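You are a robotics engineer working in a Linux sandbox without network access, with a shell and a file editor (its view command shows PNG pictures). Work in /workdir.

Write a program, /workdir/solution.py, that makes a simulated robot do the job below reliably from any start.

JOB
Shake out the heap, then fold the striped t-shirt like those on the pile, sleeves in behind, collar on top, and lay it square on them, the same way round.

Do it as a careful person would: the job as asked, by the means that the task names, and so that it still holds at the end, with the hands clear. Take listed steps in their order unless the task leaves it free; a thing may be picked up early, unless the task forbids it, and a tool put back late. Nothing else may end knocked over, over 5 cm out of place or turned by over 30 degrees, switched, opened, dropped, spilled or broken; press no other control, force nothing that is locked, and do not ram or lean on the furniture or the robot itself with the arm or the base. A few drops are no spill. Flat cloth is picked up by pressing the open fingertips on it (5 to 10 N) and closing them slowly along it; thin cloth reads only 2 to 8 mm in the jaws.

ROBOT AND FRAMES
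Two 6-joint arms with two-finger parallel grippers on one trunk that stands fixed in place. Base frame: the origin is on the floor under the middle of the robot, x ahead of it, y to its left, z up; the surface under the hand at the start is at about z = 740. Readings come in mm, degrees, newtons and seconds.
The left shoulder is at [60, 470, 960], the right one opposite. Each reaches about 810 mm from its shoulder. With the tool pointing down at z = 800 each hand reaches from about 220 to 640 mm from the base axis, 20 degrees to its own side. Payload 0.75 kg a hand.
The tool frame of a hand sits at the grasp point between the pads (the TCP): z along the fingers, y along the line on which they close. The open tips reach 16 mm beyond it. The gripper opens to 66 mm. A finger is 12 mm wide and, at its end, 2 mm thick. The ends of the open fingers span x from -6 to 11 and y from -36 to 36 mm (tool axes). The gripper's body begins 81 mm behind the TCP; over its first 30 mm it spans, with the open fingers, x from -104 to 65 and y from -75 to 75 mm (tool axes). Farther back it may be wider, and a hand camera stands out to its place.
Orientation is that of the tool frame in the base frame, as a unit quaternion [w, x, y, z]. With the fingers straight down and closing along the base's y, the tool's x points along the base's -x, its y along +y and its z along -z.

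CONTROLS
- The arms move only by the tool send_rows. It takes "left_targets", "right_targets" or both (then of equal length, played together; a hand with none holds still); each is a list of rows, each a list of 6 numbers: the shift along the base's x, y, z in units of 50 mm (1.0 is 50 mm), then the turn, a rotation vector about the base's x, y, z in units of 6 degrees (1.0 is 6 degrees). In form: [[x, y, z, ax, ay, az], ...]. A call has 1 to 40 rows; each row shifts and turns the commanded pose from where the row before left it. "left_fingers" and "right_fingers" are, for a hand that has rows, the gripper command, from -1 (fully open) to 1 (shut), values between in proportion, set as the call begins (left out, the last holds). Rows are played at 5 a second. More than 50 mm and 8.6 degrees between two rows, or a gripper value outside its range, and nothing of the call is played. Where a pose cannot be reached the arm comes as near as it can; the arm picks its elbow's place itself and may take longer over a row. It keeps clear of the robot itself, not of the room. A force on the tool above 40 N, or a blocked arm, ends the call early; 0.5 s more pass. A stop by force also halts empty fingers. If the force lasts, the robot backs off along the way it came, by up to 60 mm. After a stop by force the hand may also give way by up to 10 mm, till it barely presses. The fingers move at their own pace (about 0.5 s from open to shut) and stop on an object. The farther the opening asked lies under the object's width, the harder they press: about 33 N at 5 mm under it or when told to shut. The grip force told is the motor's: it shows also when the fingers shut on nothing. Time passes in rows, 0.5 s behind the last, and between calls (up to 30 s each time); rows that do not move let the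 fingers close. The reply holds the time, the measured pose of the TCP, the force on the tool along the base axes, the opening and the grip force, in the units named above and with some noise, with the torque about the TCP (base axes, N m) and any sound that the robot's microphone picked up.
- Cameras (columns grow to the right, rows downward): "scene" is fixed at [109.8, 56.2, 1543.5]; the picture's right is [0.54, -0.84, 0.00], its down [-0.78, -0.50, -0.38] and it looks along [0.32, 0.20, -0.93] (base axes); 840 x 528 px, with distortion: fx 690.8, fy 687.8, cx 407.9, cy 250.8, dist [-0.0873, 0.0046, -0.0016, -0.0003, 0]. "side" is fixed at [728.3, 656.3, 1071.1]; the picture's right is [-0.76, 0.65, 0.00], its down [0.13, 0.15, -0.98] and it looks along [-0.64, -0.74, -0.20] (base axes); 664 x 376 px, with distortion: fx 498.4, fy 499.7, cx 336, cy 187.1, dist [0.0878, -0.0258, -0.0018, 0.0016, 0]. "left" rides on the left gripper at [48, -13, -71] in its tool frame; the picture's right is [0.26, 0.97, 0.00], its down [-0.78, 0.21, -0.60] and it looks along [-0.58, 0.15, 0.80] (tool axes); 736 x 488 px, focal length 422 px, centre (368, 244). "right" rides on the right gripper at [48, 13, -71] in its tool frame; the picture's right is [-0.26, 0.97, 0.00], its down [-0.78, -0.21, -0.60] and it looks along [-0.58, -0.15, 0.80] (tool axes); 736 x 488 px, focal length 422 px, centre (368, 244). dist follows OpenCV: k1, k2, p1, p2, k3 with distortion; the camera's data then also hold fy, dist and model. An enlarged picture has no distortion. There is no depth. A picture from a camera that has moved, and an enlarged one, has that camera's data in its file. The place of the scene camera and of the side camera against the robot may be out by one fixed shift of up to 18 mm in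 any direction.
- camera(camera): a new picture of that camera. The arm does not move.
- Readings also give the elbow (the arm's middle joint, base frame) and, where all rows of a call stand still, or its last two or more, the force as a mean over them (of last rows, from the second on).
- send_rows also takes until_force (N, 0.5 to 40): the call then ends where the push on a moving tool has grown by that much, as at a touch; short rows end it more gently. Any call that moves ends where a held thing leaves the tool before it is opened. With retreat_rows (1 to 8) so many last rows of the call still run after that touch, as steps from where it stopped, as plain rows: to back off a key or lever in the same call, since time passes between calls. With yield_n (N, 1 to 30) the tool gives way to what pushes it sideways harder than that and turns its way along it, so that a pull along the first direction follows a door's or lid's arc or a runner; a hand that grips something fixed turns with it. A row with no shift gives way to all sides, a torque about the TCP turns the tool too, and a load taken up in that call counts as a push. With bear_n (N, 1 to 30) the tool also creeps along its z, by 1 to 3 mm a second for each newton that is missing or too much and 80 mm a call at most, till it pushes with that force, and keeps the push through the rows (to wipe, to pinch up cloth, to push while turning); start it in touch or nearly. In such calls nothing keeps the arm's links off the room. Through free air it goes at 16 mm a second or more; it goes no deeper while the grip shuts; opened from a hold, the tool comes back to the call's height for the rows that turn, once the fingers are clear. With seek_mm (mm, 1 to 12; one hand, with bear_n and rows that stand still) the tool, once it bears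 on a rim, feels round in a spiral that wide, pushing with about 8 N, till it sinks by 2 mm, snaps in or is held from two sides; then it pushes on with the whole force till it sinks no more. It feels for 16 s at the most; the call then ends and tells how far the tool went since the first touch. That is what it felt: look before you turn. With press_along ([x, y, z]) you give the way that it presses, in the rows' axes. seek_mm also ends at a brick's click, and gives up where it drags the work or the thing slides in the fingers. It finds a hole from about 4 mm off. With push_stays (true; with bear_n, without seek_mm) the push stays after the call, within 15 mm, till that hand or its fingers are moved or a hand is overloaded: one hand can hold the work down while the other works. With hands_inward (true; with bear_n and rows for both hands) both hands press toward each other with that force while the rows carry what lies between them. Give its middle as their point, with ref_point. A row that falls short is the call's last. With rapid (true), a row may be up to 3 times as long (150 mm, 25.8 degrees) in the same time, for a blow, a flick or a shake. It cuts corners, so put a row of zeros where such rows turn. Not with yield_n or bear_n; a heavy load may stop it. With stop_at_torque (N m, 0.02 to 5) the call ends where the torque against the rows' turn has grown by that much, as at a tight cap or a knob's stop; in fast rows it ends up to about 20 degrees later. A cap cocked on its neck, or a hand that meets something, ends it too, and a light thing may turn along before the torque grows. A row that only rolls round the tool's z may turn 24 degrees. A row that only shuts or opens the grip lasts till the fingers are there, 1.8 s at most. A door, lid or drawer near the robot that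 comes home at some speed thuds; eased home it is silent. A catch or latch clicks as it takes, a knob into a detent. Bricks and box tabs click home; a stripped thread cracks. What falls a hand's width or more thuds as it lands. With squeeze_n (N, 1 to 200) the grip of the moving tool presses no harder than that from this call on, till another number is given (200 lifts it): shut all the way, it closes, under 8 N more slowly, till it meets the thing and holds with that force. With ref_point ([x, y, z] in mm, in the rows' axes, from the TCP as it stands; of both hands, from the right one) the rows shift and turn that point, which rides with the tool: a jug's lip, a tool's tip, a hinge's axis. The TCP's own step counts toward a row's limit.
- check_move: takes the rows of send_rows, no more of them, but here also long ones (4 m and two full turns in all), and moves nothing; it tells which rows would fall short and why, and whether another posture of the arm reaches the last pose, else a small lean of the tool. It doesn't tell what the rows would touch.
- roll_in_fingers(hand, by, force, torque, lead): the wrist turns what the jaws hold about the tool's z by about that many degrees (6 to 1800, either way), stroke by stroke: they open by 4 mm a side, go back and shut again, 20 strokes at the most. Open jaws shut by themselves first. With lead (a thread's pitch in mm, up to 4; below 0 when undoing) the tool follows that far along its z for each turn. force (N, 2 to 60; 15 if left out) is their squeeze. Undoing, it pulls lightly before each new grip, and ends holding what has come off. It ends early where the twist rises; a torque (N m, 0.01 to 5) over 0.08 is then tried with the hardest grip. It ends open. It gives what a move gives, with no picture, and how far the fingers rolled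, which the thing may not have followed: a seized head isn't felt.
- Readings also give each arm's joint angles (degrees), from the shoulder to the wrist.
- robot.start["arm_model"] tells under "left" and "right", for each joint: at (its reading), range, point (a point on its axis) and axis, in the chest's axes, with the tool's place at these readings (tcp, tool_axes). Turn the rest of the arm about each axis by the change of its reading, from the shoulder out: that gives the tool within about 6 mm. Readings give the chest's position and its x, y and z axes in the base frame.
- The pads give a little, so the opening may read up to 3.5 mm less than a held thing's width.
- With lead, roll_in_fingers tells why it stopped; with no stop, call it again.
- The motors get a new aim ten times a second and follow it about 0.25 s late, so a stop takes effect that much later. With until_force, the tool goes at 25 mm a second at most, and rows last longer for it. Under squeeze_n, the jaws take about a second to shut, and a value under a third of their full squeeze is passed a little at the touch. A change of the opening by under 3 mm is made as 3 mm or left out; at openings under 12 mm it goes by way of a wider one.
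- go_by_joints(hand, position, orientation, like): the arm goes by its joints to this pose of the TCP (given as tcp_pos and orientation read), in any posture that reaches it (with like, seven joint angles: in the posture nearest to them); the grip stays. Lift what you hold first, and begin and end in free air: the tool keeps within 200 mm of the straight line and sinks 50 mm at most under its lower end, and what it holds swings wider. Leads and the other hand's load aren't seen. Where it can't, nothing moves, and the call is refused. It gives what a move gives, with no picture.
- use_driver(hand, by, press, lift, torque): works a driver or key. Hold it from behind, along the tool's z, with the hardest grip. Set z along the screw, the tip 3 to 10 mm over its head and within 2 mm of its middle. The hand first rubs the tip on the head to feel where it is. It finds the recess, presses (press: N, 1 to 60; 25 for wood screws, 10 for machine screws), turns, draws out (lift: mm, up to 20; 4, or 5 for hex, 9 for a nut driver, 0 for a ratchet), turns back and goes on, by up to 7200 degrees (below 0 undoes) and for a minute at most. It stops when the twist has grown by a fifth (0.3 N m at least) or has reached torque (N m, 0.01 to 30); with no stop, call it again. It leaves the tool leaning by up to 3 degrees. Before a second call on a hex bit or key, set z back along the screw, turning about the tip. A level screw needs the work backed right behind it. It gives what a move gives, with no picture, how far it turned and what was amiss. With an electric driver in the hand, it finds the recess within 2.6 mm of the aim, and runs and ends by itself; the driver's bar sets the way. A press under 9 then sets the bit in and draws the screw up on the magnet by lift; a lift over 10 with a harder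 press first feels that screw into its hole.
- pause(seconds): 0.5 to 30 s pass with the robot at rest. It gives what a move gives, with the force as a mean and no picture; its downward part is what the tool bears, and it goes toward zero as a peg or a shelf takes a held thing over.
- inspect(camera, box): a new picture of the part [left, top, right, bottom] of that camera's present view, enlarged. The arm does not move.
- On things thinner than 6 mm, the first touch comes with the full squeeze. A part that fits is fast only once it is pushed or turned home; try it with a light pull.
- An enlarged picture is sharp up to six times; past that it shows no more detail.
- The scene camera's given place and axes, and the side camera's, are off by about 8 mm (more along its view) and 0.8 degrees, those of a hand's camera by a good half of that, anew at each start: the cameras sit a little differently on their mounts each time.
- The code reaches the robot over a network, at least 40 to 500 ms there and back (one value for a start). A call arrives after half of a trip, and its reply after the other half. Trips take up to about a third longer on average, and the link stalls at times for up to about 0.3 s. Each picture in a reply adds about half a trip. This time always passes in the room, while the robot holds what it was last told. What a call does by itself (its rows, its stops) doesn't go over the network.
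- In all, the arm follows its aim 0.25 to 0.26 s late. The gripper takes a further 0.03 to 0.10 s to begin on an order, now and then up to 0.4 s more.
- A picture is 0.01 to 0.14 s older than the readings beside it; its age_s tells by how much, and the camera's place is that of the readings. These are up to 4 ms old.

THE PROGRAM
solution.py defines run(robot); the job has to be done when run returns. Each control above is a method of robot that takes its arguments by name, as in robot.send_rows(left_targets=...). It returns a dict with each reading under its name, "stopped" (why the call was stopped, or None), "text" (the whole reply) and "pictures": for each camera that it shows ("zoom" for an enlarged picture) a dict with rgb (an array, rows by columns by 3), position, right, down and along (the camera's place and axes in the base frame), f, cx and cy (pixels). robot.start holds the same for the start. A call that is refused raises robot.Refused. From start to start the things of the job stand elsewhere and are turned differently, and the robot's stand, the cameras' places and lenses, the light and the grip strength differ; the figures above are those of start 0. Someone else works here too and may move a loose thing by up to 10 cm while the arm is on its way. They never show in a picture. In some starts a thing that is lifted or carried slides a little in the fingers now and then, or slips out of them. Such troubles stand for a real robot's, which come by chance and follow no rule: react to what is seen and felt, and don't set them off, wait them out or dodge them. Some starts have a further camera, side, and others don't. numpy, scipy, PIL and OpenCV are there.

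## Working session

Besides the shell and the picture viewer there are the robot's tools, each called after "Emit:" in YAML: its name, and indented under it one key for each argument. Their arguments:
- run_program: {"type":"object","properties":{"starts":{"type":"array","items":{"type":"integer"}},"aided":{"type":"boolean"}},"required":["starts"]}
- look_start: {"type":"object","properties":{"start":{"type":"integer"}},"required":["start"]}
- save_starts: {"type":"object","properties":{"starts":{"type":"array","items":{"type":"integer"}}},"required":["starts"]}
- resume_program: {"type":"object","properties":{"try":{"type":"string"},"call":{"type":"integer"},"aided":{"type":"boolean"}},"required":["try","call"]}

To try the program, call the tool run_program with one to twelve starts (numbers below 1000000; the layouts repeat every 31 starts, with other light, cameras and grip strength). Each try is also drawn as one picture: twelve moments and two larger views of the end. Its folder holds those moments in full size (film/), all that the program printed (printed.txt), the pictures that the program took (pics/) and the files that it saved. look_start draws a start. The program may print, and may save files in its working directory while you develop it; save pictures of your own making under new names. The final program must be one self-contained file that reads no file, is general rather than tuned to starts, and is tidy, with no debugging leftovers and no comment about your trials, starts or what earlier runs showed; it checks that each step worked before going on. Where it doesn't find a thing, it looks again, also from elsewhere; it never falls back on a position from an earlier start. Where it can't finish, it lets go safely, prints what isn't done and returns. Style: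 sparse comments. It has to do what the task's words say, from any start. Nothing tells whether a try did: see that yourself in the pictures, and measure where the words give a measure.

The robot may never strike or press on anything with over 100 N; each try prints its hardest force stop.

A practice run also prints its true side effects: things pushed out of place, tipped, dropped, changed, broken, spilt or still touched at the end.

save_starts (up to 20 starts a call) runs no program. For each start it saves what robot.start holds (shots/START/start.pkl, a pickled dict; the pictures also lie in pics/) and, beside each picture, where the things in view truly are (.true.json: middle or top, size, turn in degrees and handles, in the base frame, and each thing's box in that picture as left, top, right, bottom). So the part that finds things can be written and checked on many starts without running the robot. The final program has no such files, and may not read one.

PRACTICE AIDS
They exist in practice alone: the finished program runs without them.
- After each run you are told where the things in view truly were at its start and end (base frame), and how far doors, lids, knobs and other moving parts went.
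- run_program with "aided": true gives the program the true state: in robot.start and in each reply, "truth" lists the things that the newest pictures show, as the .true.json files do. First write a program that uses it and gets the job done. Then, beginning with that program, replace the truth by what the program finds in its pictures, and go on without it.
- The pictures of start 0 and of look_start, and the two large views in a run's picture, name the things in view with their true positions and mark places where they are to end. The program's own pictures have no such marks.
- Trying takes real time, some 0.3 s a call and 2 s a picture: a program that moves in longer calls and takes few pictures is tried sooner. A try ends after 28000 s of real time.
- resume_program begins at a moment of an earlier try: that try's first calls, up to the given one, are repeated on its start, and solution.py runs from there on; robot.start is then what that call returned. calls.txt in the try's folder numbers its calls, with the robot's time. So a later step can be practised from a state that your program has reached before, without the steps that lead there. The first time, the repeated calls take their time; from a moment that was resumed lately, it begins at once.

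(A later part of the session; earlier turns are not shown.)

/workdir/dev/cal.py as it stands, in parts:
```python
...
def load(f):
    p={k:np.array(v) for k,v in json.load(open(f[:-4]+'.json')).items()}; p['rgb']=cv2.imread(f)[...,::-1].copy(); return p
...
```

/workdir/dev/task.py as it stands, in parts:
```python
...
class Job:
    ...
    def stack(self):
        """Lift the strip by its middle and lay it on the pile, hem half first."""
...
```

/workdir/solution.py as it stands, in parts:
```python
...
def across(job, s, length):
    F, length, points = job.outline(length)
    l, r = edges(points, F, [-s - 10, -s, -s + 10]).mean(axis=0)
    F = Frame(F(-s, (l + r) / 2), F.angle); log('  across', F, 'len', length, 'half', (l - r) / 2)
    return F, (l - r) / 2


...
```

Emit:
run_program:
  starts: [2,5,6,8,9,10,13,17,20,21,22,28]
  aided: true

```text
start 2: the program ran to its end; ended at 109 s after 46 calls; force stops 0; side effects: none; picture: runs/022_start2/film.png
truly, at the start (base frame, mm): striped t-shirt middle [472.0, 54.0, 772.0], its own corners (two of the hem, then the upper outer ends) [[396.0, 77.0, 741.0], [467.0, 59.0, 741.0], [485.0, -56.0, 741.0], [447.0, 145.0, 741.0]], the middle of its top edge [543.0, 4.0, 745.0], 20% lying open; yo-yo middle [240.0, -320.0, 755.0], turned 90.0 degrees; folded red t-shirt middle [311.0, 448.0, 801.0], turned -84.0 degrees; folded grey t-shirt middle [318.0, 449.0, 780.0], turned -83.0 degrees; folded yellow t-shirt middle [314.0, 448.0, 759.0], turned -85.0 degrees; t-shirt board middle [315.0, 447.0, 744.0], turned -84.0 degrees
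truly, at the end (base frame, mm): striped t-shirt middle [433.0, -5.0, 748.0], its own corners (two of the hem, then the upper outer ends) [[205.0, 31.0, 742.0], [234.0, -88.0, 742.0], [537.0, -50.0, 741.0], [537.0, 60.0, 741.0]], the middle of its top edge [629.0, 3.0, 752.0], 53% lying open; folded red t-shirt middle [311.0, 448.0, 801.0], turned -84.0 degrees; folded grey t-shirt middle [318.0, 449.0, 780.0], turned -83.0 degrees; folded yellow t-shirt middle [314.0, 448.0, 759.0], turned -85.0 degrees; green shorts middle [423.0, -419.0, 768.0], its own corners (two of the hem, then the upper outer ends) [[377.0, -402.0, 741.0], [404.0, -511.0, 741.0], [454.0, -472.0, 743.0], [471.0, -435.0, 741.0]], the middle of its top edge [543.0, -430.0, 756.0], 25% lying open; t-shirt board middle [315.0, 447.0, 744.0], turned -84.0 degrees; whistle middle [213.0, -441.0, 749.0], turned -98.0 degrees; yo-yo middle [240.0, -320.0, 755.0], turned 90.0 degrees
EXC ValueError: cannot convert float NaN to integer

start 5: the program ran to its end; ended at 113 s after 47 calls; force stops 1, the hardest at 40 N; side effects: kid tee is still touched; picture: runs/022_start5/film.png
truly, at the start (base frame, mm): striped t-shirt middle [445.0, -12.0, 772.0], its own corners (two of the hem, then the upper outer ends) [[366.0, -1.0, 741.0], [439.0, -8.0, 741.0], [474.0, -119.0, 741.0], [406.0, 74.0, 741.0]], the middle of its top edge [522.0, -51.0, 745.0], 20% lying open; folded red t-shirt middle [372.0, 438.0, 801.0], turned -95.0 degrees; yo-yo middle [240.0, -320.0, 755.0], turned 90.0 degrees; folded grey t-shirt middle [375.0, 429.0, 780.0], turned -94.0 degrees; folded yellow t-shirt middle [375.0, 438.0, 759.0], turned -96.0 degrees; t-shirt board middle [375.0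, 437.0, 744.0], turned -95.0 degrees; green shorts middle [423.0, -419.0, 768.0], its own corners (two of the hem, then the upper outer ends) [[377.0, -402.0, 741.0], [404.0, -511.0, 741.0], [454.0, -472.0, 743.0], [471.0, -435.0, 741.0]], the middle of its top edge [543.0, -430.0, 756.0], 25% lying open
truly, at the end (base frame, mm): striped t-shirt middle [427.0, -10.0, 750.0], its own corners (two of the hem, then the upper outer ends) [[201.0, 26.0, 742.0], [253.0, -32.0, 742.0], [531.0, -99.0, 749.0], [505.0, 43.0, 748.0]], the middle of its top edge [620.0, -22.0, 742.0], 51% lying open; green shorts middle [423.0, -419.0, 768.0], its own corners (two of the hem, then the upper outer ends) [[377.0, -402.0, 741.0], [404.0, -511.0, 741.0], [454.0, -472.0, 743.0], [471.0, -435.0, 741.0]], the middle of its top edge [543.0, -430.0, 756.0], 25% lying open; yo-yo middle [240.0, -320.0, 755.0], turned 90.0 degrees; folded grey t-shirt middle [375.0, 429.0, 780.0], turned -94.0 degrees; folded yellow t-shirt middle [375.0, 438.0, 759.0], turned -96.0 degrees; t-shirt board middle [375.0, 437.0, 744.0], turned -95.0 degrees; folded red t-shirt middle [372.0, 438.0, 801.0], turned -95.0 degrees
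EXC <run_path>.Trouble: a move was cut short (stopped in row 23 (left hand): the force on the tool passed its limit at 40 N (the readings are from after the stop); the commanded pose is now the measured one)

start 6: the program ran to its end; ended at 113 s after 47 calls; force stops 1, the hardest at 40 N; side effects: none; picture: runs/022_start6/film.png
truly, at the start (base frame, mm): striped t-shirt middle [483.0, -6.0, 772.0], its own corners (two of the hem, then the upper outer ends) [[404.0, -3.0, 741.0], [477.0, -2.0, 741.0], [522.0, -109.0, 741.0], [436.0, 76.0, 741.0]], the middle of its top edge [564.0, -37.0, 745.0], 21% lying open; folded red t-shirt middle [387.0, 466.0, 801.0], turned -73.0 degrees; folded grey t-shirt middle [393.0, 464.0, 780.0], turned -72.0 degrees; folded yellow t-shirt middle [390.0, 467.0, 759.0], turned -74.0 degrees; t-shirt board middle [391.0, 466.0, 744.0], turned -73.0 degrees; green shorts middle [423.0, -419.0, 768.0], its own corners (two of the hem, then the upper outer ends) [[377.0, -402.0, 741.0], [404.0, -511.0, 741.0], [454.0, -472.0, 743.0], [471.0, -435.0, 741.0]], the middle of its top edge [543.0, -430.0, 756.0], 25% lying open; whistle middle [213.0, -441.0, 749.0], turned -98.0 degrees
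truly, at the end (base frame, mm): striped t-shirt middle [440.0, 0.0, 749.0], its own corners (two of the hem, then the upper outer ends) [[216.0, 11.0, 742.0], [223.0, 3.0, 747.0], [556.0, -83.0, 741.0], [528.0, 43.0, 743.0]], the middle of its top edge [629.0, -5.0, 743.0], 47% lying open; green shorts middle [423.0, -419.0, 768.0], its own corners (two of the hem, then the upper outer ends) [[377.0, -402.0, 741.0], [404.0, -511.0, 741.0], [454.0, -472.0, 743.0], [471.0, -435.0, 741.0]], the middle of its top edge [543.0, -430.0, 756.0], 25% lying open; folded grey t-shirt middle [393.0, 464.0, 780.0], turned -72.0 degrees; yo-yo middle [240.0, -320.0, 755.0], turned 90.0 degrees; folded yellow t-shirt middle [390.0, 467.0, 759.0], turned -74.0 degrees; t-shirt board middle [391.0, 466.0, 744.0], turned -73.0 degrees; folded red t-shirt middle [387.0, 466.0, 801.0], turned -73.0 degrees
EXC <run_path>.Trouble: a move was cut short (stopped in row 24 (left hand): the force on the tool passed its limit at 40 N (the readings are from after the stop); the commanded pose is now the measured one)

start 8: the program ran to its end; ended at 124 s after 49 calls; force stops 0; side effects: none; picture: runs/022_start8/film.png
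truly, at the start (base frame, mm): striped t-shirt middle [454.0, 79.0, 772.0], its own corners (two of the hem, then the upper outer ends) [[376.0, 64.0, 741.0], [447.0, 81.0, 741.0], [515.0, -13.0, 741.0], [390.0, 148.0, 741.0]], the middle of its top edge [540.0, 66.0, 745.0], 20% lying open; folded red t-shirt middle [320.0, 440.0, 801.0], turned -88.0 degrees; folded grey t-shirt middle [327.0, 438.0, 780.0], turned -87.0 degrees; yo-yo middle [240.0, -320.0, 755.0], turned 90.0 degrees; folded yellow t-shirt middle [323.0, 440.0, 759.0], turned -89.0 degrees; t-shirt board middle [323.0, 439.0, 744.0], turned -88.0 degrees; green shorts middle [423.0, -419.0, 768.0], its own corners (two of the hem, then the upper outer ends) [[377.0, -402.0, 741.0], [404.0, -511.0, 741.0], [454.0, -472.0, 743.0], [471.0, -435.0, 741.0]], the middle of its top edge [543.0, -430.0, 756.0], 25% lying open; whistle middle [213.0, -441.0, 749.0], turned -98.0 degrees
truly, at the end (base frame, mm): striped t-shirt middle [426.0, 2.0, 750.0], its own corners (two of the hem, then the upper outer ends) [[213.0, 28.0, 742.0], [206.0, 7.0, 742.0], [525.0, -84.0, 744.0], [531.0, 55.0, 741.0]], the middle of its top edge [613.0, -40.0, 742.0], 47% lying open; folded red t-shirt middle [320.0, 440.0, 801.0], turned -88.0 degrees; folded grey t-shirt middle [327.0, 438.0, 780.0], turned -87.0 degrees; folded yellow t-shirt middle [323.0, 440.0, 759.0], turned -89.0 degrees; green shorts middle [423.0, -419.0, 768.0], its own corners (two of the hem, then the upper outer ends) [[377.0, -402.0, 741.0], [404.0, -511.0, 741.0], [454.0, -472.0, 743.0], [471.0, -435.0, 741.0]], the middle of its top edge [543.0, -430.0, 756.0], 25% lying open; t-shirt board middle [323.0, 439.0, 744.0], turned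 -88.0 degrees; whistle middle [213.0, -441.0, 749.0], turned -98.0 degrees; yo-yo middle [240.0, -320.0, 755.0], turned 90.0 degrees
EXC ValueError: cannot convert float NaN to integer

start 9: the program ran to its end; ended at 196 s after 77 calls; force stops 0; side effects: kid tee is still touched; picture: runs/022_start9/film.png
truly, at the start (base frame, mm): striped t-shirt middle [412.0, 65.0, 772.0], its own corners (two of the hem, then the upper outer ends) [[333.0, 72.0, 741.0], [406.0, 70.0, 741.0], [447.0, -40.0, 741.0], [369.0, 149.0, 741.0]], the middle of its top edge [492.0, 30.0, 745.0], 20% lying open; yo-yo middle [240.0, -320.0, 755.0], turned 90.0 degrees; green shorts middle [423.0, -419.0, 768.0], its own corners (two of the hem, then the upper outer ends) [[378.0, -402.0, 741.0], [404.0, -511.0, 741.0], [454.0, -472.0, 743.0], [471.0, -435.0, 741.0]], the middle of its top edge [543.0, -429.0, 756.0], 25% lying open; folded red t-shirt middle [342.0, 409.0, 801.0], turned -99.0 degrees; folded grey t-shirt middle [345.0, 398.0, 780.0], turned -98.0 degrees; folded yellow t-shirt middle [345.0, 409.0, 759.0], turned -100.0 degrees; whistle middle [213.0, -441.0, 749.0], turned -98.0 degrees; t-shirt board middle [346.0, 408.0, 744.0], turned -99.0 degrees
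truly, at the end (base frame, mm): striped t-shirt middle [311.0, -38.0, 754.0], its own corners (two of the hem, then the upper outer ends) [[215.0, 10.0, 741.0], [302.0, -130.0, 747.0], [413.0, -133.0, 747.0], [349.0, 14.0, 746.0]], the middle of its top edge [468.0, -11.0, 744.0], 36% lying open; yo-yo middle [240.0, -320.0, 755.0], turned 90.0 degrees; whistle middle [213.0, -441.0, 749.0], turned -98.0 degrees; green shorts middle [423.0, -419.0, 768.0], its own corners (two of the hem, then the upper outer ends) [[378.0, -402.0, 741.0], [404.0, -511.0, 741.0], [454.0, -472.0, 743.0], [471.0, -435.0, 741.0]], the middle of its top edge [543.0, -429.0, 756.0], 25% lying open; folded grey t-shirt middle [345.0, 398.0, 780.0], turned -98.0 degrees; folded red t-shirt middle [342.0, 409.0, 801.0], turned -99.0 degrees; folded yellow t-shirt middle [345.0, 409.0, 759.0], turned -100.0 degrees; t-shirt board middle [346.0, 408.0, 744.0], turned -99.0 degrees
fold_side: a move was cut short (out of reach)
fold_side: a move was cut short (out of reach)
EXC <run_path>.Trouble: a move was cut short (out of reach)

start 10: the program ran to its end; ended at 137 s after 62 calls; force stops 1, the hardest at 40 N; side effects: kid tee is still touched; picture: runs/022_start10/film.png
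truly, at the start (base frame, mm): striped t-shirt middle [376.0, 78.0, 772.0], its own corners (two of the hem, then the upper outer ends) [[297.0, 77.0, 741.0], [370.0, 82.0, 741.0], [422.0, -22.0, 741.0], [324.0, 157.0, 741.0]], the middle of its top edge [459.0, 52.0, 745.0], 20% lying open; folded red t-shirt middle [379.0, 439.0, 801.0], turned -78.0 degrees; folded grey t-shirt middle [386.0, 441.0, 780.0], turned -78.0 degrees; folded yellow t-shirt middle [382.0, 440.0, 759.0], turned -79.0 degrees; t-shirt board middle [383.0, 439.0, 744.0], turned -78.0 degrees; yo-yo middle [240.0, -320.0, 755.0], turned 90.0 degrees; green shorts middle [423.0, -419.0, 768.0], its own corners (two of the hem, then the upper outer ends) [[377.0, -402.0, 741.0], [404.0, -511.0, 741.0], [454.0, -472.0, 743.0], [471.0, -435.0, 741.0]], the middle of its top edge [543.0, -430.0, 756.0], 25% lying open
truly, at the end (base frame, mm): striped t-shirt middle [361.0, 21.0, 758.0], its own corners (two of the hem, then the upper outer ends) [[444.0, 141.0, 752.0], [434.0, -97.0, 751.0], [349.0, -69.0, 761.0], [309.0, 114.0, 756.0]], the middle of its top edge [465.0, 36.0, 742.0], 31% lying open; yo-yo middle [240.0, -320.0, 755.0], turned 90.0 degrees; folded grey t-shirt middle [386.0, 441.0, 780.0], turned -78.0 degrees; folded yellow t-shirt middle [382.0, 440.0, 759.0], turned -79.0 degrees; t-shirt board middle [383.0, 439.0, 744.0], turned -78.0 degrees; folded red t-shirt middle [379.0, 439.0, 801.0], turned -78.0 degrees; green shorts middle [423.0, -419.0, 768.0], its own corners (two of the hem, then the upper outer ends) [[377.0, -402.0, 741.0], [404.0, -511.0, 741.0], [454.0, -472.0, 743.0], [471.0, -435.0, 741.0]], the middle of its top edge [543.0, -430.0, 756.0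], 25% lying open; whistle middle [213.0, -441.0, 749.0], turned -98.0 degrees
EXC <run_path>.Trouble: a move was cut short (stopped in row 1 (left hand): the force on the tool passed its limit at 40 N (the readings are from after the stop); the commanded pose is now the measured one)

start 13: the program ran to its end; ended at 129 s after 47 calls; force stops 1, the hardest at 40 N; side effects: kid tee is still touched; picture: runs/022_start13/film.png
truly, at the start (base frame, mm): striped t-shirt middle [441.0, 90.0, 772.0], its own corners (two of the hem, then the upper outer ends) [[362.0, 100.0, 741.0], [435.0, 95.0, 741.0], [471.0, -16.0, 741.0], [401.0, 176.0, 741.0]], the middle of its top edge [519.0, 52.0, 745.0], 21% lying open; folded red t-shirt middle [357.0, 420.0, 801.0], turned -79.0 degrees; folded grey t-shirt middle [364.0, 421.0, 780.0], turned -78.0 degrees; folded yellow t-shirt middle [360.0, 420.0, 759.0], turned -79.0 degrees; t-shirt board middle [361.0, 419.0, 744.0], turned -79.0 degrees; yo-yo middle [240.0, -320.0, 755.0], turned 90.0 degrees; green shorts middle [423.0, -419.0, 768.0], its own corners (two of the hem, then the upper outer ends) [[378.0, -402.0, 741.0], [404.0, -511.0, 741.0], [454.0, -472.0, 743.0], [471.0, -435.0, 741.0]], the middle of its top edge [543.0, -429.0, 756.0], 25% lying open; whistle middle [213.0, -441.0, 749.0], turned -98.0 degrees
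truly, at the end (base frame, mm): striped t-shirt middle [433.0, -10.0, 752.0], its own corners (two of the hem, then the upper outer ends) [[224.0, 12.0, 744.0], [250.0, -37.0, 746.0], [533.0, -81.0, 747.0], [511.0, 30.0, 749.0]], the middle of its top edge [617.0, -19.0, 742.0], 48% lying open; green shorts middle [423.0, -419.0, 768.0], its own corners (two of the hem, then the upper outer ends) [[378.0, -402.0, 741.0], [404.0, -511.0, 741.0], [454.0, -472.0, 743.0], [471.0, -435.0, 741.0]], the middle of its top edge [543.0, -429.0, 756.0], 25% lying open; yo-yo middle [240.0, -320.0, 755.0], turned 90.0 degrees; folded grey t-shirt middle [364.0, 421.0, 780.0], turned -78.0 degrees; folded yellow t-shirt middle [360.0, 420.0, 759.0], turned -79.0 degrees; t-shirt board middle [361.0, 419.0, 744.0], turned -79.0 degrees; folded red t-shirt middle [357.0, 420.0, 801.0], turned -79.0 degrees
EXC <run_path>.Trouble: a move was cut short (stopped in row 23 (left hand): the force on the tool passed its limit at 40 N (the readings are from after the stop); the commanded pose is now the measured one)

start 17: the program ran to its end; ended at 160 s after 77 calls; force stops 0; side effects: none; picture: runs/022_start17/film.png
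truly, at the start (base frame, mm): striped t-shirt middle [416.0, -12.0, 772.0], its own corners (two of the hem, then the upper outer ends) [[337.0, -6.0, 741.0], [410.0, -8.0, 741.0], [452.0, -117.0, 741.0], [373.0, 72.0, 741.0]], the middle of its top edge [496.0, -46.0, 745.0], 21% lying open; yo-yo middle [240.0, -320.0, 755.0], turned 90.0 degrees; green shorts middle [423.0, -419.0, 768.0], its own corners (two of the hem, then the upper outer ends) [[377.0, -402.0, 741.0], [404.0, -511.0, 741.0], [454.0, -472.0, 743.0], [471.0, -435.0, 741.0]], the middle of its top edge [543.0, -430.0, 756.0], 25% lying open; whistle middle [213.0, -441.0, 749.0], turned -98.0 degrees
truly, at the end (base frame, mm): striped t-shirt middle [353.0, -17.0, 759.0], its own corners (two of the hem, then the upper outer ends) [[353.0, -70.0, 741.0], [410.0, -114.0, 751.0], [371.0, -82.0, 753.0], [366.0, 56.0, 750.0]], the middle of its top edge [481.0, -12.0, 742.0], 35% lying open; folded red t-shirt middle [383.0, 444.0, 801.0], turned -62.0 degrees; folded grey t-shirt middle [388.0, 437.0, 780.0], turned -61.0 degrees; folded yellow t-shirt middle [386.0, 445.0, 759.0], turned -63.0 degrees; green shorts middle [423.0, -419.0, 768.0], its own corners (two of the hem, then the upper outer ends) [[377.0, -402.0, 741.0], [404.0, -511.0, 741.0], [454.0, -472.0, 743.0], [471.0, -435.0, 741.0]], the middle of its top edge [543.0, -430.0, 756.0], 25% lying open; t-shirt board middle [387.0, 445.0, 744.0], turned -62.0 degrees; whistle middle [213.0, -441.0, 749.0], turned -98.0 degrees; yo-yo middle [240.0, -320.0, 755.0], turned 90.0 degrees

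start 20: the program ran to its end; ended at 161 s after 67 calls; force stops 1, the hardest at 40 N; side effects: kid tee is still touched; picture: runs/022_start20/film.png
truly, at the start (base frame, mm): striped t-shirt middle [371.0, 9.0, 772.0], its own corners (two of the hem, then the upper outer ends) [[292.0, 14.0, 741.0], [365.0, 13.0, 741.0], [408.0, -95.0, 741.0], [326.0, 92.0, 741.0]], the middle of its top edge [452.0, -24.0, 745.0], 20% lying open; yo-yo middle [240.0, -320.0, 755.0], turned 90.0 degrees; folded red t-shirt middle [396.0, 425.0, 801.0], turned -99.0 degrees; green shorts middle [423.0, -419.0, 768.0], its own corners (two of the hem, then the upper outer ends) [[377.0, -402.0, 741.0], [404.0, -511.0, 741.0], [454.0, -472.0, 743.0], [471.0, -435.0, 741.0]], the middle of its top edge [543.0, -430.0, 756.0], 25% lying open; folded grey t-shirt middle [399.0, 414.0, 780.0], turned -99.0 degrees; folded yellow t-shirt middle [399.0, 425.0, 759.0], turned -100.0 degrees; whistle middle [213.0, -441.0, 749.0], turned -98.0 degrees; t-shirt board middle [399.0, 424.0, 744.0], turned -99.0 degrees
truly, at the end (base frame, mm): striped t-shirt middle [310.0, 26.0, 756.0], its own corners (two of the hem, then the upper outer ends) [[234.0, 42.0, 742.0], [246.0, -11.0, 747.0], [401.0, -61.0, 743.0], [338.0, 102.0, 749.0]], the middle of its top edge [469.0, 48.0, 742.0], 32% lying open; folded grey t-shirt middle [399.0, 414.0, 780.0], turned -99.0 degrees; yo-yo middle [240.0, -320.0, 755.0], turned 90.0 degrees; folded yellow t-shirt middle [399.0, 425.0, 759.0], turned -100.0 degrees; t-shirt board middle [399.0, 424.0, 744.0], turned -99.0 degrees; folded red t-shirt middle [396.0, 425.0, 801.0], turned -99.0 degrees; green shorts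 middle [423.0, -419.0, 768.0], its own corners (two of the hem, then the upper outer ends) [[377.0, -402.0, 741.0], [404.0, -511.0, 741.0], [454.0, -472.0, 743.0], [471.0, -435.0, 741.0]], the middle of its top edge [543.0, -430.0, 756.0], 25% lying open; whistle middle [213.0, -441.0, 749.0], turned -98.0 degrees
EXC <run_path>.Trouble: a move was cut short (stopped in row 22 (left hand): the force on the tool passed its limit at 40 N (the readings are from after the stop); the commanded pose is now the measured one)

start 21: the program ran to its end; ended at 113 s after 47 calls; force stops 1, the hardest at 40 N; side effects: kid tee is still touched; picture: runs/022_start21/film.png
truly, at the start (base frame, mm): striped t-shirt middle [421.0, -4.0, 772.0], its own corners (two of the hem, then the upper outer ends) [[343.0, -18.0, 741.0], [414.0, -2.0, 741.0], [481.0, -97.0, 741.0], [358.0, 66.0, 741.0]], the middle of its top edge [507.0, -17.0, 745.0], 21% lying open; yo-yo middle [240.0, -320.0, 755.0], turned 90.0 degrees; folded red t-shirt middle [380.0, 468.0, 801.0], turned -120.0 degrees; folded grey t-shirt middle [379.0, 466.0, 780.0], turned -120.0 degrees; green shorts middle [423.0, -419.0, 768.0], its own corners (two of the hem, then the upper outer ends) [[377.0, -402.0, 741.0], [404.0, -511.0, 741.0], [454.0, -472.0, 743.0], [471.0, -435.0, 741.0]], the middle of its top edge [543.0, -430.0, 756.0], 25% lying open; folded yellow t-shirt middle [382.0, 467.0, 759.0], turned -121.0 degrees; t-shirt board middle [382.0, 465.0, 744.0], turned -120.0 degrees; whistle middle [213.0, -441.0, 749.0], turned -98.0 degrees
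truly, at the end (base frame, mm): striped t-shirt middle [438.0, -1.0, 752.0], its own corners (two of the hem, then the upper outer ends) [[226.0, 4.0, 748.0], [222.0, -5.0, 753.0], [508.0, -73.0, 747.0], [525.0, 49.0, 749.0]], the middle of its top edge [636.0, -9.0, 742.0], 46% lying open; yo-yo middle [240.0, -320.0, 755.0], turned 90.0 degrees; green shorts middle [423.0, -419.0, 768.0], its own corners (two of the hem, then the upper outer ends) [[377.0, -402.0, 741.0], [404.0, -511.0, 741.0], [454.0, -472.0, 743.0], [471.0, -435.0, 741.0]], the middle of its top edge [543.0, -430.0, 756.0], 25% lying open; whistle middle [213.0, -441.0, 749.0], turned -98.0 degrees; folded grey t-shirt middle [379.0, 466.0, 780.0], turned -120.0 degrees; folded yellow t-shirt middle [382.0, 467.0, 759.0], turned -121.0 degrees; t-shirt board middle [382.0, 465.0, 744.0], turned -120.0 degrees; folded red t-shirt middle [380.0, 468.0, 801.0], turned -120.0 degrees
EXC <run_path>.Trouble: a move was cut short (stopped in row 21 (right hand): the force on the tool passed its limit at 40 N (the readings are from after the stop); the commanded pose is now the measured one)

start 22: the program ran to its end; ended at 121 s after 48 calls; force stops 1, the hardest at 40 N; side effects: kid tee is still touched; picture: runs/022_start22/film.png
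truly, at the start (base frame, mm): striped t-shirt middle [437.0, 51.0, 772.0], its own corners (two of the hem, then the upper outer ends) [[361.0, 74.0, 741.0], [432.0, 56.0, 741.0], [449.0, -59.0, 741.0], [412.0, 142.0, 741.0]], the middle of its top edge [508.0, 0.0, 745.0], 21% lying open; yo-yo middle [240.0, -320.0, 755.0], turned 90.0 degrees; folded red t-shirt middle [334.0, 426.0, 801.0], turned -64.0 degrees; folded grey t-shirt middle [339.0, 419.0, 780.0], turned -63.0 degrees; folded yellow t-shirt middle [336.0, 427.0, 759.0], turned -65.0 degrees; green shorts middle [423.0, -419.0, 768.0], its own corners (two of the hem, then the upper outer ends) [[377.0, -402.0, 741.0], [404.0, -511.0, 741.0], [454.0, -472.0, 743.0], [471.0, -435.0, 741.0]], the middle of its top edge [543.0, -430.0, 756.0], 25% lying open; t-shirt board middle [337.0, 427.0, 744.0], turned -64.0 degrees; whistle middle [213.0, -441.0, 749.0], turned -98.0 degrees
truly, at the end (base frame, mm): striped t-shirt middle [436.0, 9.0, 749.0], its own corners (two of the hem, then the upper outer ends) [[220.0, 46.0, 742.0], [220.0, -8.0, 752.0], [536.0, -104.0, 741.0], [516.0, 45.0, 745.0]], the middle of its top edge [629.0, -15.0, 742.0], 49% lying open; yo-yo middle [240.0, -320.0, 755.0], turned 90.0 degrees; folded grey t-shirt middle [339.0, 419.0, 780.0], turned -63.0 degrees; folded yellow t-shirt middle [336.0, 427.0, 759.0], turned -65.0 degrees; t-shirt board middle [337.0, 427.0, 744.0], turned -64.0 degrees; folded red t-shirt middle [334.0, 426.0, 801.0], turned -64.0 degrees; green shorts middle [423.0, -419.0, 768.0], its own corners (two of the hem, then the upper outer ends) [[377.0, -402.0, 741.0], [404.0, -511.0, 741.0], [454.0, -472.0, 743.0], [471.0, -435.0,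 741.0]], the middle of its top edge [543.0, -430.0, 756.0], 25% lying open; whistle middle [213.0, -441.0, 749.0], turned -98.0 degrees
EXC <run_path>.Trouble: a move was cut short (stopped in row 1 (right hand): the force on the tool passed its limit at 40 N (the readings are from after the stop); the commanded pose is now the measured one)

start 28: the program ran to its end; ended at 119 s after 48 calls; force stops 1, the hardest at 61 N; side effects: kid tee is still touched; picture: runs/022_start28/film.png
truly, at the start (base frame, mm): striped t-shirt middle [456.0, -15.0, 772.0], its own corners (two of the hem, then the upper outer ends) [[377.0, -16.0, 741.0], [450.0, -11.0, 741.0], [501.0, -115.0, 741.0], [405.0, 65.0, 741.0]], the middle of its top edge [539.0, -41.0, 745.0], 21% lying open; yo-yo middle [240.0, -320.0, 755.0], turned 90.0 degrees; folded red t-shirt middle [333.0, 418.0, 801.0], turned -61.0 degrees; green shorts middle [423.0, -419.0, 768.0], its own corners (two of the hem, then the upper outer ends) [[378.0, -402.0, 741.0], [404.0, -511.0, 741.0], [454.0, -472.0, 743.0], [471.0, -435.0, 741.0]], the middle of its top edge [543.0, -429.0, 756.0], 25% lying open; folded grey t-shirt middle [338.0, 412.0, 780.0], turned -60.0 degrees; folded yellow t-shirt middle [335.0, 419.0, 759.0], turned -62.0 degrees; whistle middle [213.0, -441.0, 749.0], turned -98.0 degrees; t-shirt board middle [336.0, 419.0, 744.0], turned -61.0 degrees
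truly, at the end (base frame, mm): striped t-shirt middle [427.0, 11.0, 750.0], its own corners (two of the hem, then the upper outer ends) [[201.0, 29.0, 742.0], [237.0, -45.0, 742.0], [530.0, -71.0, 745.0], [494.0, 94.0, 749.0]], the middle of its top edge [618.0, 17.0, 742.0], 50% lying open; yo-yo middle [240.0, -320.0, 755.0], turned 90.0 degrees; folded grey t-shirt middle [338.0, 412.0, 780.0], turned -60.0 degrees; folded yellow t-shirt middle [335.0, 419.0, 759.0], turned -62.0 degrees; folded red t-shirt middle [333.0, 418.0, 801.0], turned -61.0 degrees; t-shirt board middle [336.0, 419.0, 744.0], turned -61.0 degrees; green shorts middle [423.0, -419.0, 768.0], its own corners (two of the hem, then the upper outer ends) [[378.0, -402.0, 741.0], [404.0, -511.0, 741.0], [454.0, -472.0, 743.0], [471.0, -435.0, 741.0]], the middle of its top edge [543.0, -429.0, 756.0], 25% lying open; whistle middle [213.0, -441.0, 749.0], turned -98.0 degrees
EXC <run_path>.Trouble: a move was cut short (stopped in row 1 (left hand): the force on the tool passed its limit at 61 N (the readings are from after the stop); the commanded pose is now the measured one)
```

```bash
cd /workdir; for s in 5 6 13 21 22 28 10 20; do echo == $s $(grep variant runs/022_start$s/log.txt); grep -E '^(in|grasped|!!|  across) ' runs/022_start$s/log.txt | cut -c1-220; done; grep -E '^(TROUBLE|!!|  grips|  outline)|out of' runs/022_start9/log.txt | cut -c1-260; SC=0.5 python3 dev/show2.py 022 10,17,20,9 strip,over:side,far,far:side,crossed,crossed:side,moved 1
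```

```text
== 5 variant s2 86 (20, 58, 22, 4) (14, 62, 15, 13) 85
  across (571,-4 @0.7) len 427.01800000000367 half 87.71776901866033
!! t=113.3 real=1228 l:[572.  70. 753.] e[ 2. 10. 19.] F[-7.  4. -0.] w57.5 r:[575. -83. 756.] e[  4. -15.  22.] F[-19. -10.   2.] w57.8
== 6 variant s2 74 (20, 58, 22, 4) (20, 58, 22, 4) 100
  across (588,5 @0.3) len 428.0 half 91.00995973212281
!! t=112.5 real=1257 l:[590.  83. 752.] e[ 3. 10. 18.] F[-11.   6.   6.] w57.9 r:[594. -73. 758.] e[  5. -10.  24.] F[-8. -5.  0.] w58.1
== 13 variant s2 80 (20, 58, 22, 4) (14, 62, 15, 13) 75
  across (574,-11 @-0.1) len 416.0 half 91.66960518248374
!! t=128.9 real=1318 l:[580.  67. 756.] e[ 6. 10. 22.] F[-9.  6.  1.] w58.0 r:[571. -82. 747.] e[-3. -2. 13.] F[2. 1. 2.] w57.6
== 21 variant side 80 (20, 58, 22, 4) (14, 62, 15, 13) 85
!! t=112.6 real=1196 l:[297.  63. 748.] e[-4.  5. 14.] F[-2.  4.  4.] w57.8 r:[303. -62. 754.] e[-2. -5. 20.] F[3. 2. 7.] w58.4
== 22 variant side 80 (14, 62, 15, 13) (14, 62, 15, 13) 100
in t=119.9 real=1254 l:[304.  88. 750.] e[-1.  3. 16.] F[-7. 13. 26.] w63.4 r:[300. -64. 747.] e[-1. -2. 13.] F[-4. -9. 18.] w62.9
!! t=121.0 real=1267 l:[306.  88. 745.] e[ 1.  3. 11.] F[ 4. -6.  0.] w3.3 r:[301. -61. 745.] e[-1.  1. 11.] F[ 2.  4. -1.] w45.3
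== 28 variant side 86 (14, 62, 15, 13) (20, 58, 22, 4) 85
in t=118.3 real=1338 l:[291.  88. 750.] e[-1.  3. 16.] F[-3. 10. 28.] w63.9 r:[302. -65. 749.] e[-1. -1. 15.] F[-1. -4. 21.] w63.4
!! t=119.2 real=1348 l:[292.  87. 750.] e[-1.  1. 16.] F[ 2. -4.  1.] w60.1 r:[303. -67. 744.] e[-0. -3. 10.] F[-0.  2.  1.] w4.3
== 10 variant s2 80 (14, 62, 15, 13) (20, 58, 22, 4) 75
  across (564,8 @1.6) len 422.0 half 90.13235825970422
in t=109.7 real=1190 l:[565.  83. 751.] e[ 3.  2. 17.] F[10. -3. 19.] w63.2 r:[567. -66. 750.] e[ 1. -1. 16.] F[ 8.  3. 16.] w62.1
grasped t=115.3 real=1279 l:[565.  82. 743.] e[3. 1. 9.] F[-6.  6.  9.] w5.1 r:[565. -65. 739.] e[-1. -1.  5.] F[-12.  -8.   6.] w2.6
  across (411,31 @4.3) len 220.0 half 127.70233247653795
in t=135.9 real=1406 l:[402. 139. 751.] e[-1.  4. 17.] F[-19.  19.  28.] w58.8 r:[415. -78. 748.] e[-4. -4. 14.] F[-16. -17.  20.] w59.2
!! t=136.6 real=1410 l:[404. 126. 751.] e[ 1. -9. 17.] F[-2. -6. 11.] w55.8 r:[414. -78. 744.] e[-5. -4. 10.] F[ 7.  6. -0.] w3.9
== 20 variant top 80 (14, 62, 15, 13) (20, 58, 22, 4) 100
  across (376,33 @1.7) len 282.0 half 95.74395557946313
!! t=160.6 real=1580 l:[374. 115. 751.] e[-0. 10. 17.] F[-2.  3.  2.] w58.1 r:[380. -45. 750.] e[ 2. -5. 16.] F[ 0. -1.  5.] w58.5
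  grips {'left': (array([365., 155., 740.]), (-59.04704252679761, 20)), 'right': (array([441., -28., 740.]), (103.99402368852442, 20))}
  grips {'left': (array([251., 109., 740.]), (5.686143503839546, 0)), 'right': (array([ 274., -120.,  740.]), (5.686143503839546, 0))}
  outline (634,-19 @1.6) hem 214.0 last 604.0 [143. 152. 154. 205. 158.] [-131. -158. -162. -175. -171.]
  grips {'left': (array([591.,  64., 740.]), (-28.415185729698663, 32)), 'right': (array([256.,  57., 740.]), (1.584814270301335, 0))}
  grips {'left': (array([ 261., -115.,  740.]), (-28.415185729698663, 12)), 'right': (array([ 595., -104.,  740.]), (6.584814270301335, 30))}
!! t=102.2 real=1066 l:[ 262. -111.  743.] e[  1.  -4. -15.] F[  8. -26.   5.] w2.7 r:[592. -93. 751.] e[-3.  3. -7.] F[-19. -16.   5.] w1.8
    ["left hand out of reach, approached as far as the arm can: row 1 (row 1: the arm would meet the robot's body; short by 15.0 mm and 0.0 degrees)"]
TROUBLE fold_side a move was cut short (out of reach)
  grips {'left': (array([ 261., -115.,  740.]), (-28.415185729698663, 12)), 'right': (array([ 595., -104.,  740.]), (6.584814270301335, 30))}
!! t=123.5 real=1147 l:[ 259. -114.  749.] e[-1.  1. 16.] F[ 3. -5.  6.] w33.7 r:[ 596. -106.  748.] e[ 1. -2. 15.] F[-12. -10.  13.] w33.8
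    ["left hand out of reach, approached as far as the arm can: row 21 (row 21: the arm would meet the robot's body; short by 9.0 mm and 0.0 degrees)"]
TROUBLE fold_side a move was cut short (out of reach)
  grips {'left': (array([ 261., -115.,  740.]), (-28.415185729698663, 12)), 'right': (array([ 595., -104.,  740.]), (6.584814270301335, 30))}
  outline (632,-18 @1.8) hem 212.0 last 602.0 [92. 89. 94. 89. 91.] [ -86.  -87.  -88. -101.  -85.]
  grips {'left': (array([296.,  22., 740.]), (91.83546927023356, -12)), 'right': (array([299., -86., 740.]), (-88.16453072976644, -20))}
  grips {'left': (array([408.,  26., 740.]), (91.83546927023356, -12)), 'right': (array([412., -82., 740.]), (-88.16453072976644, -20))}
!! t=196.0 real=1578 l:[249.  24. 764.] e[1. 1. 4.] F[ 3. -5.  6.] w3.2 r:[252. -88. 761.] e[0. 1. 1.] F[3. 4. 5.] w2.7
    ["left hand out of reach, approached as far as the arm can: row 13 (row 13: the arm would meet the robot's body; short by 4.0 mm and 0.0 degrees)"]
<run_path>.Trouble: a move was cut short (out of reach)
```

View /workdir/view/m.jpg

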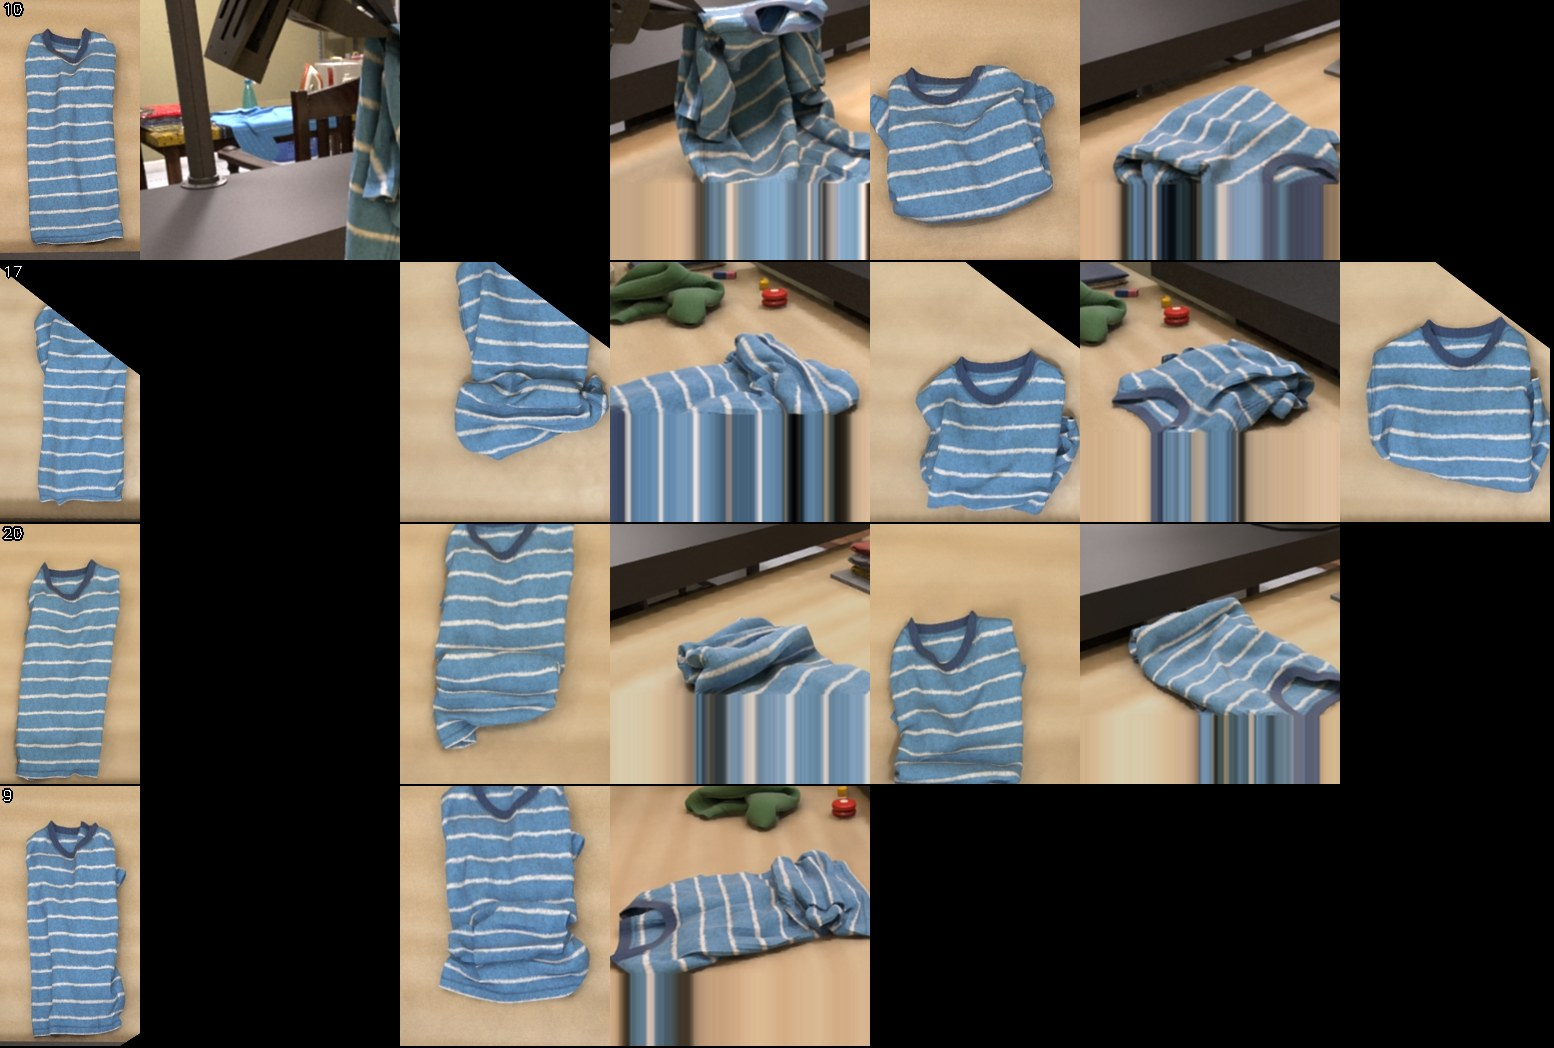

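```bash
cd /workdir
grep -l cross_under runs/008_*/solution.py | head -1; tail -32 dev/e4.py; for d in runs/008_*; do echo $d $(grep -iE 'variant|^plan' $d/log.txt | head -1) $(ls $d/pics | grep -c scene.png); done
```

```text
runs/008_start10/solution.py
                if var > 1:
                    if h == 'left': look(b, 'sleeve')
                    hem_over(b, F, h, opening=26 if var < 4 else 38)
            look(b, 'side')
        if var in (0, 2, 3, 6):
            cross_hem(b, F)
            at, a0, a1, v0, v1 = bundle(b, F)
            hang_move(b, at(a1 - 18, (v0 + v1) / 2), F.yaw, -1, var != 3, pile)
        else:
            cross_collar(b, F)
            at, a0, a1, v0, v1 = bundle(b, F)
            if var in (1, 4):
                drag_move(b, at((a0 + a1) / 2, v1 - 18), F.yaw, pile)
            else:
                hang_move(b, at(a0 + 18, (v0 + v1) / 2), F.yaw, 1, var == 5, pile)
    else:
        b.path([hem(610, 1230), hem(615, 1160), hem(275, 805, 10), hem(235, 762, 0)]); b.say('laid')
        release(b, HANDS)
        look(b, 'second'); F = Fr(b)
        for h in HANDS:
            under(b, F, h, var % 2)
            look(b, 'side')
        if var < 11:
            cross_under(b, F)
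            at, a0, a1, v0, v1 = bundle(b, F)
            if var == 8:
                drag_move(b, at((a0 + a1) / 2, v1 - 18), F.yaw, pile)
            else:
                hang_move(b, at(a0 + 18, (v0 + v1) / 2), F.yaw, 1, True, pile)
        else:
            hang_move(b, F(F.L - 222, 0), F.yaw, 1, True, pile)
    b.move(left=([250, 120, 1100], tool(0)), right=([300, -400, 1100], tool(0))); b.snap('scene', 'side'); b.say('end')
runs/008_start10 variant 4 8
runs/008_start13 variant 5 8
runs/008_start17 variant 6 7
runs/008_start20 variant 7 7
runs/008_start21 variant 8 7
runs/008_start22 variant 9 7
runs/008_start27 variant 10 7
runs/008_start28 variant 11 6
runs/008_start5 variant 0 8
runs/008_start6 variant 1 8
runs/008_start8 variant 2 8
runs/008_start9 variant 3 8
```

```bash
cd /workdir; cat > /tmp/r8.py <<'E'
import sys,glob,json,cv2,numpy as np
def proj(p,X):
    d=X-p['position']; x=d@p['right']/(d@p['along']); y=d@p['down']/(d@p['along'])
    k=p.get('dist',np.zeros(5)); r2=x*x+y*y; f=1+k[0]*r2+k[1]*r2*r2
    return np.stack([(x*f+2*k[2]*x*y+k[3]*(r2+2*x*x))*p['f']+p['cx'],(y*f+k[2]*(r2+2*y*y)+2*k[3]*x*y)*p.get('fy',p['f'])+p['cy']],-1)
rows=[]
for s in (20,21,22,27):
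    ims=[]
    for f in sorted(glob.glob(f'runs/008_start{s}/pics/*_scene.png'))[-3:-1]:
        im=cv2.imread(f); p={k:np.array(v) for k,v in json.load(open(f[:-4]+'.json')).items()}
        X,Y=np.meshgrid(np.linspace(690,170,416),np.linspace(170,-170,272),indexing='ij'); uv=proj(p,np.stack([X,Y,X*0+752],-1)).astype('f4'); ims.append(cv2.remap(im,uv[...,0],uv[...,1],cv2.INTER_AREA))
    rows.append(np.hstack(ims))
cv2.imwrite('view/m.jpg',np.vstack([np.hstack(rows[:2]),np.hstack(rows[2:])]))
E
python3 /tmp/r8.py; for s in 20 21 22 27; do grep -A2 -E '^bundle t' runs/008_start$s/log.txt | cut -c1-200 | tail -2; done
```

```text
    hem [616.  55. 762.] [613. -59. 749.] slv [297. -25. 761.] [275.  77. 746.] neck [203.  -2. 742.] 0.34 795.0
bundle 177.55248464749283 595.3473592130658 -46.490661010244104 63.53210921257384
    hem [459. 113. 751.] [ 460. -123.  748.] slv [464. -93. 754.] [459.  41. 756.] neck [541.  -6. 742.] 0.33 787.0
bundle 318.304865120428 535.766425927156 -65.15397731982286 137.5902588512953
    hem [475.  82. 766.] [378.  64. 742.] slv [485. -37. 744.] [471.  31. 741.] neck [546.  57. 743.] 0.27 795.0
bundle 326.72217092947005 555.8669628478268 -76.87216535256199 120.91784107619105
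    hem [456. 120. 751.] [ 420. -113.  747.] slv [470. -34. 744.] [431.  83. 764.] neck [523.  20. 742.] 0.33 785.0
bundle 324.83297321061593 527.482222074034 -146.61641400875936 66.33113477521583
```

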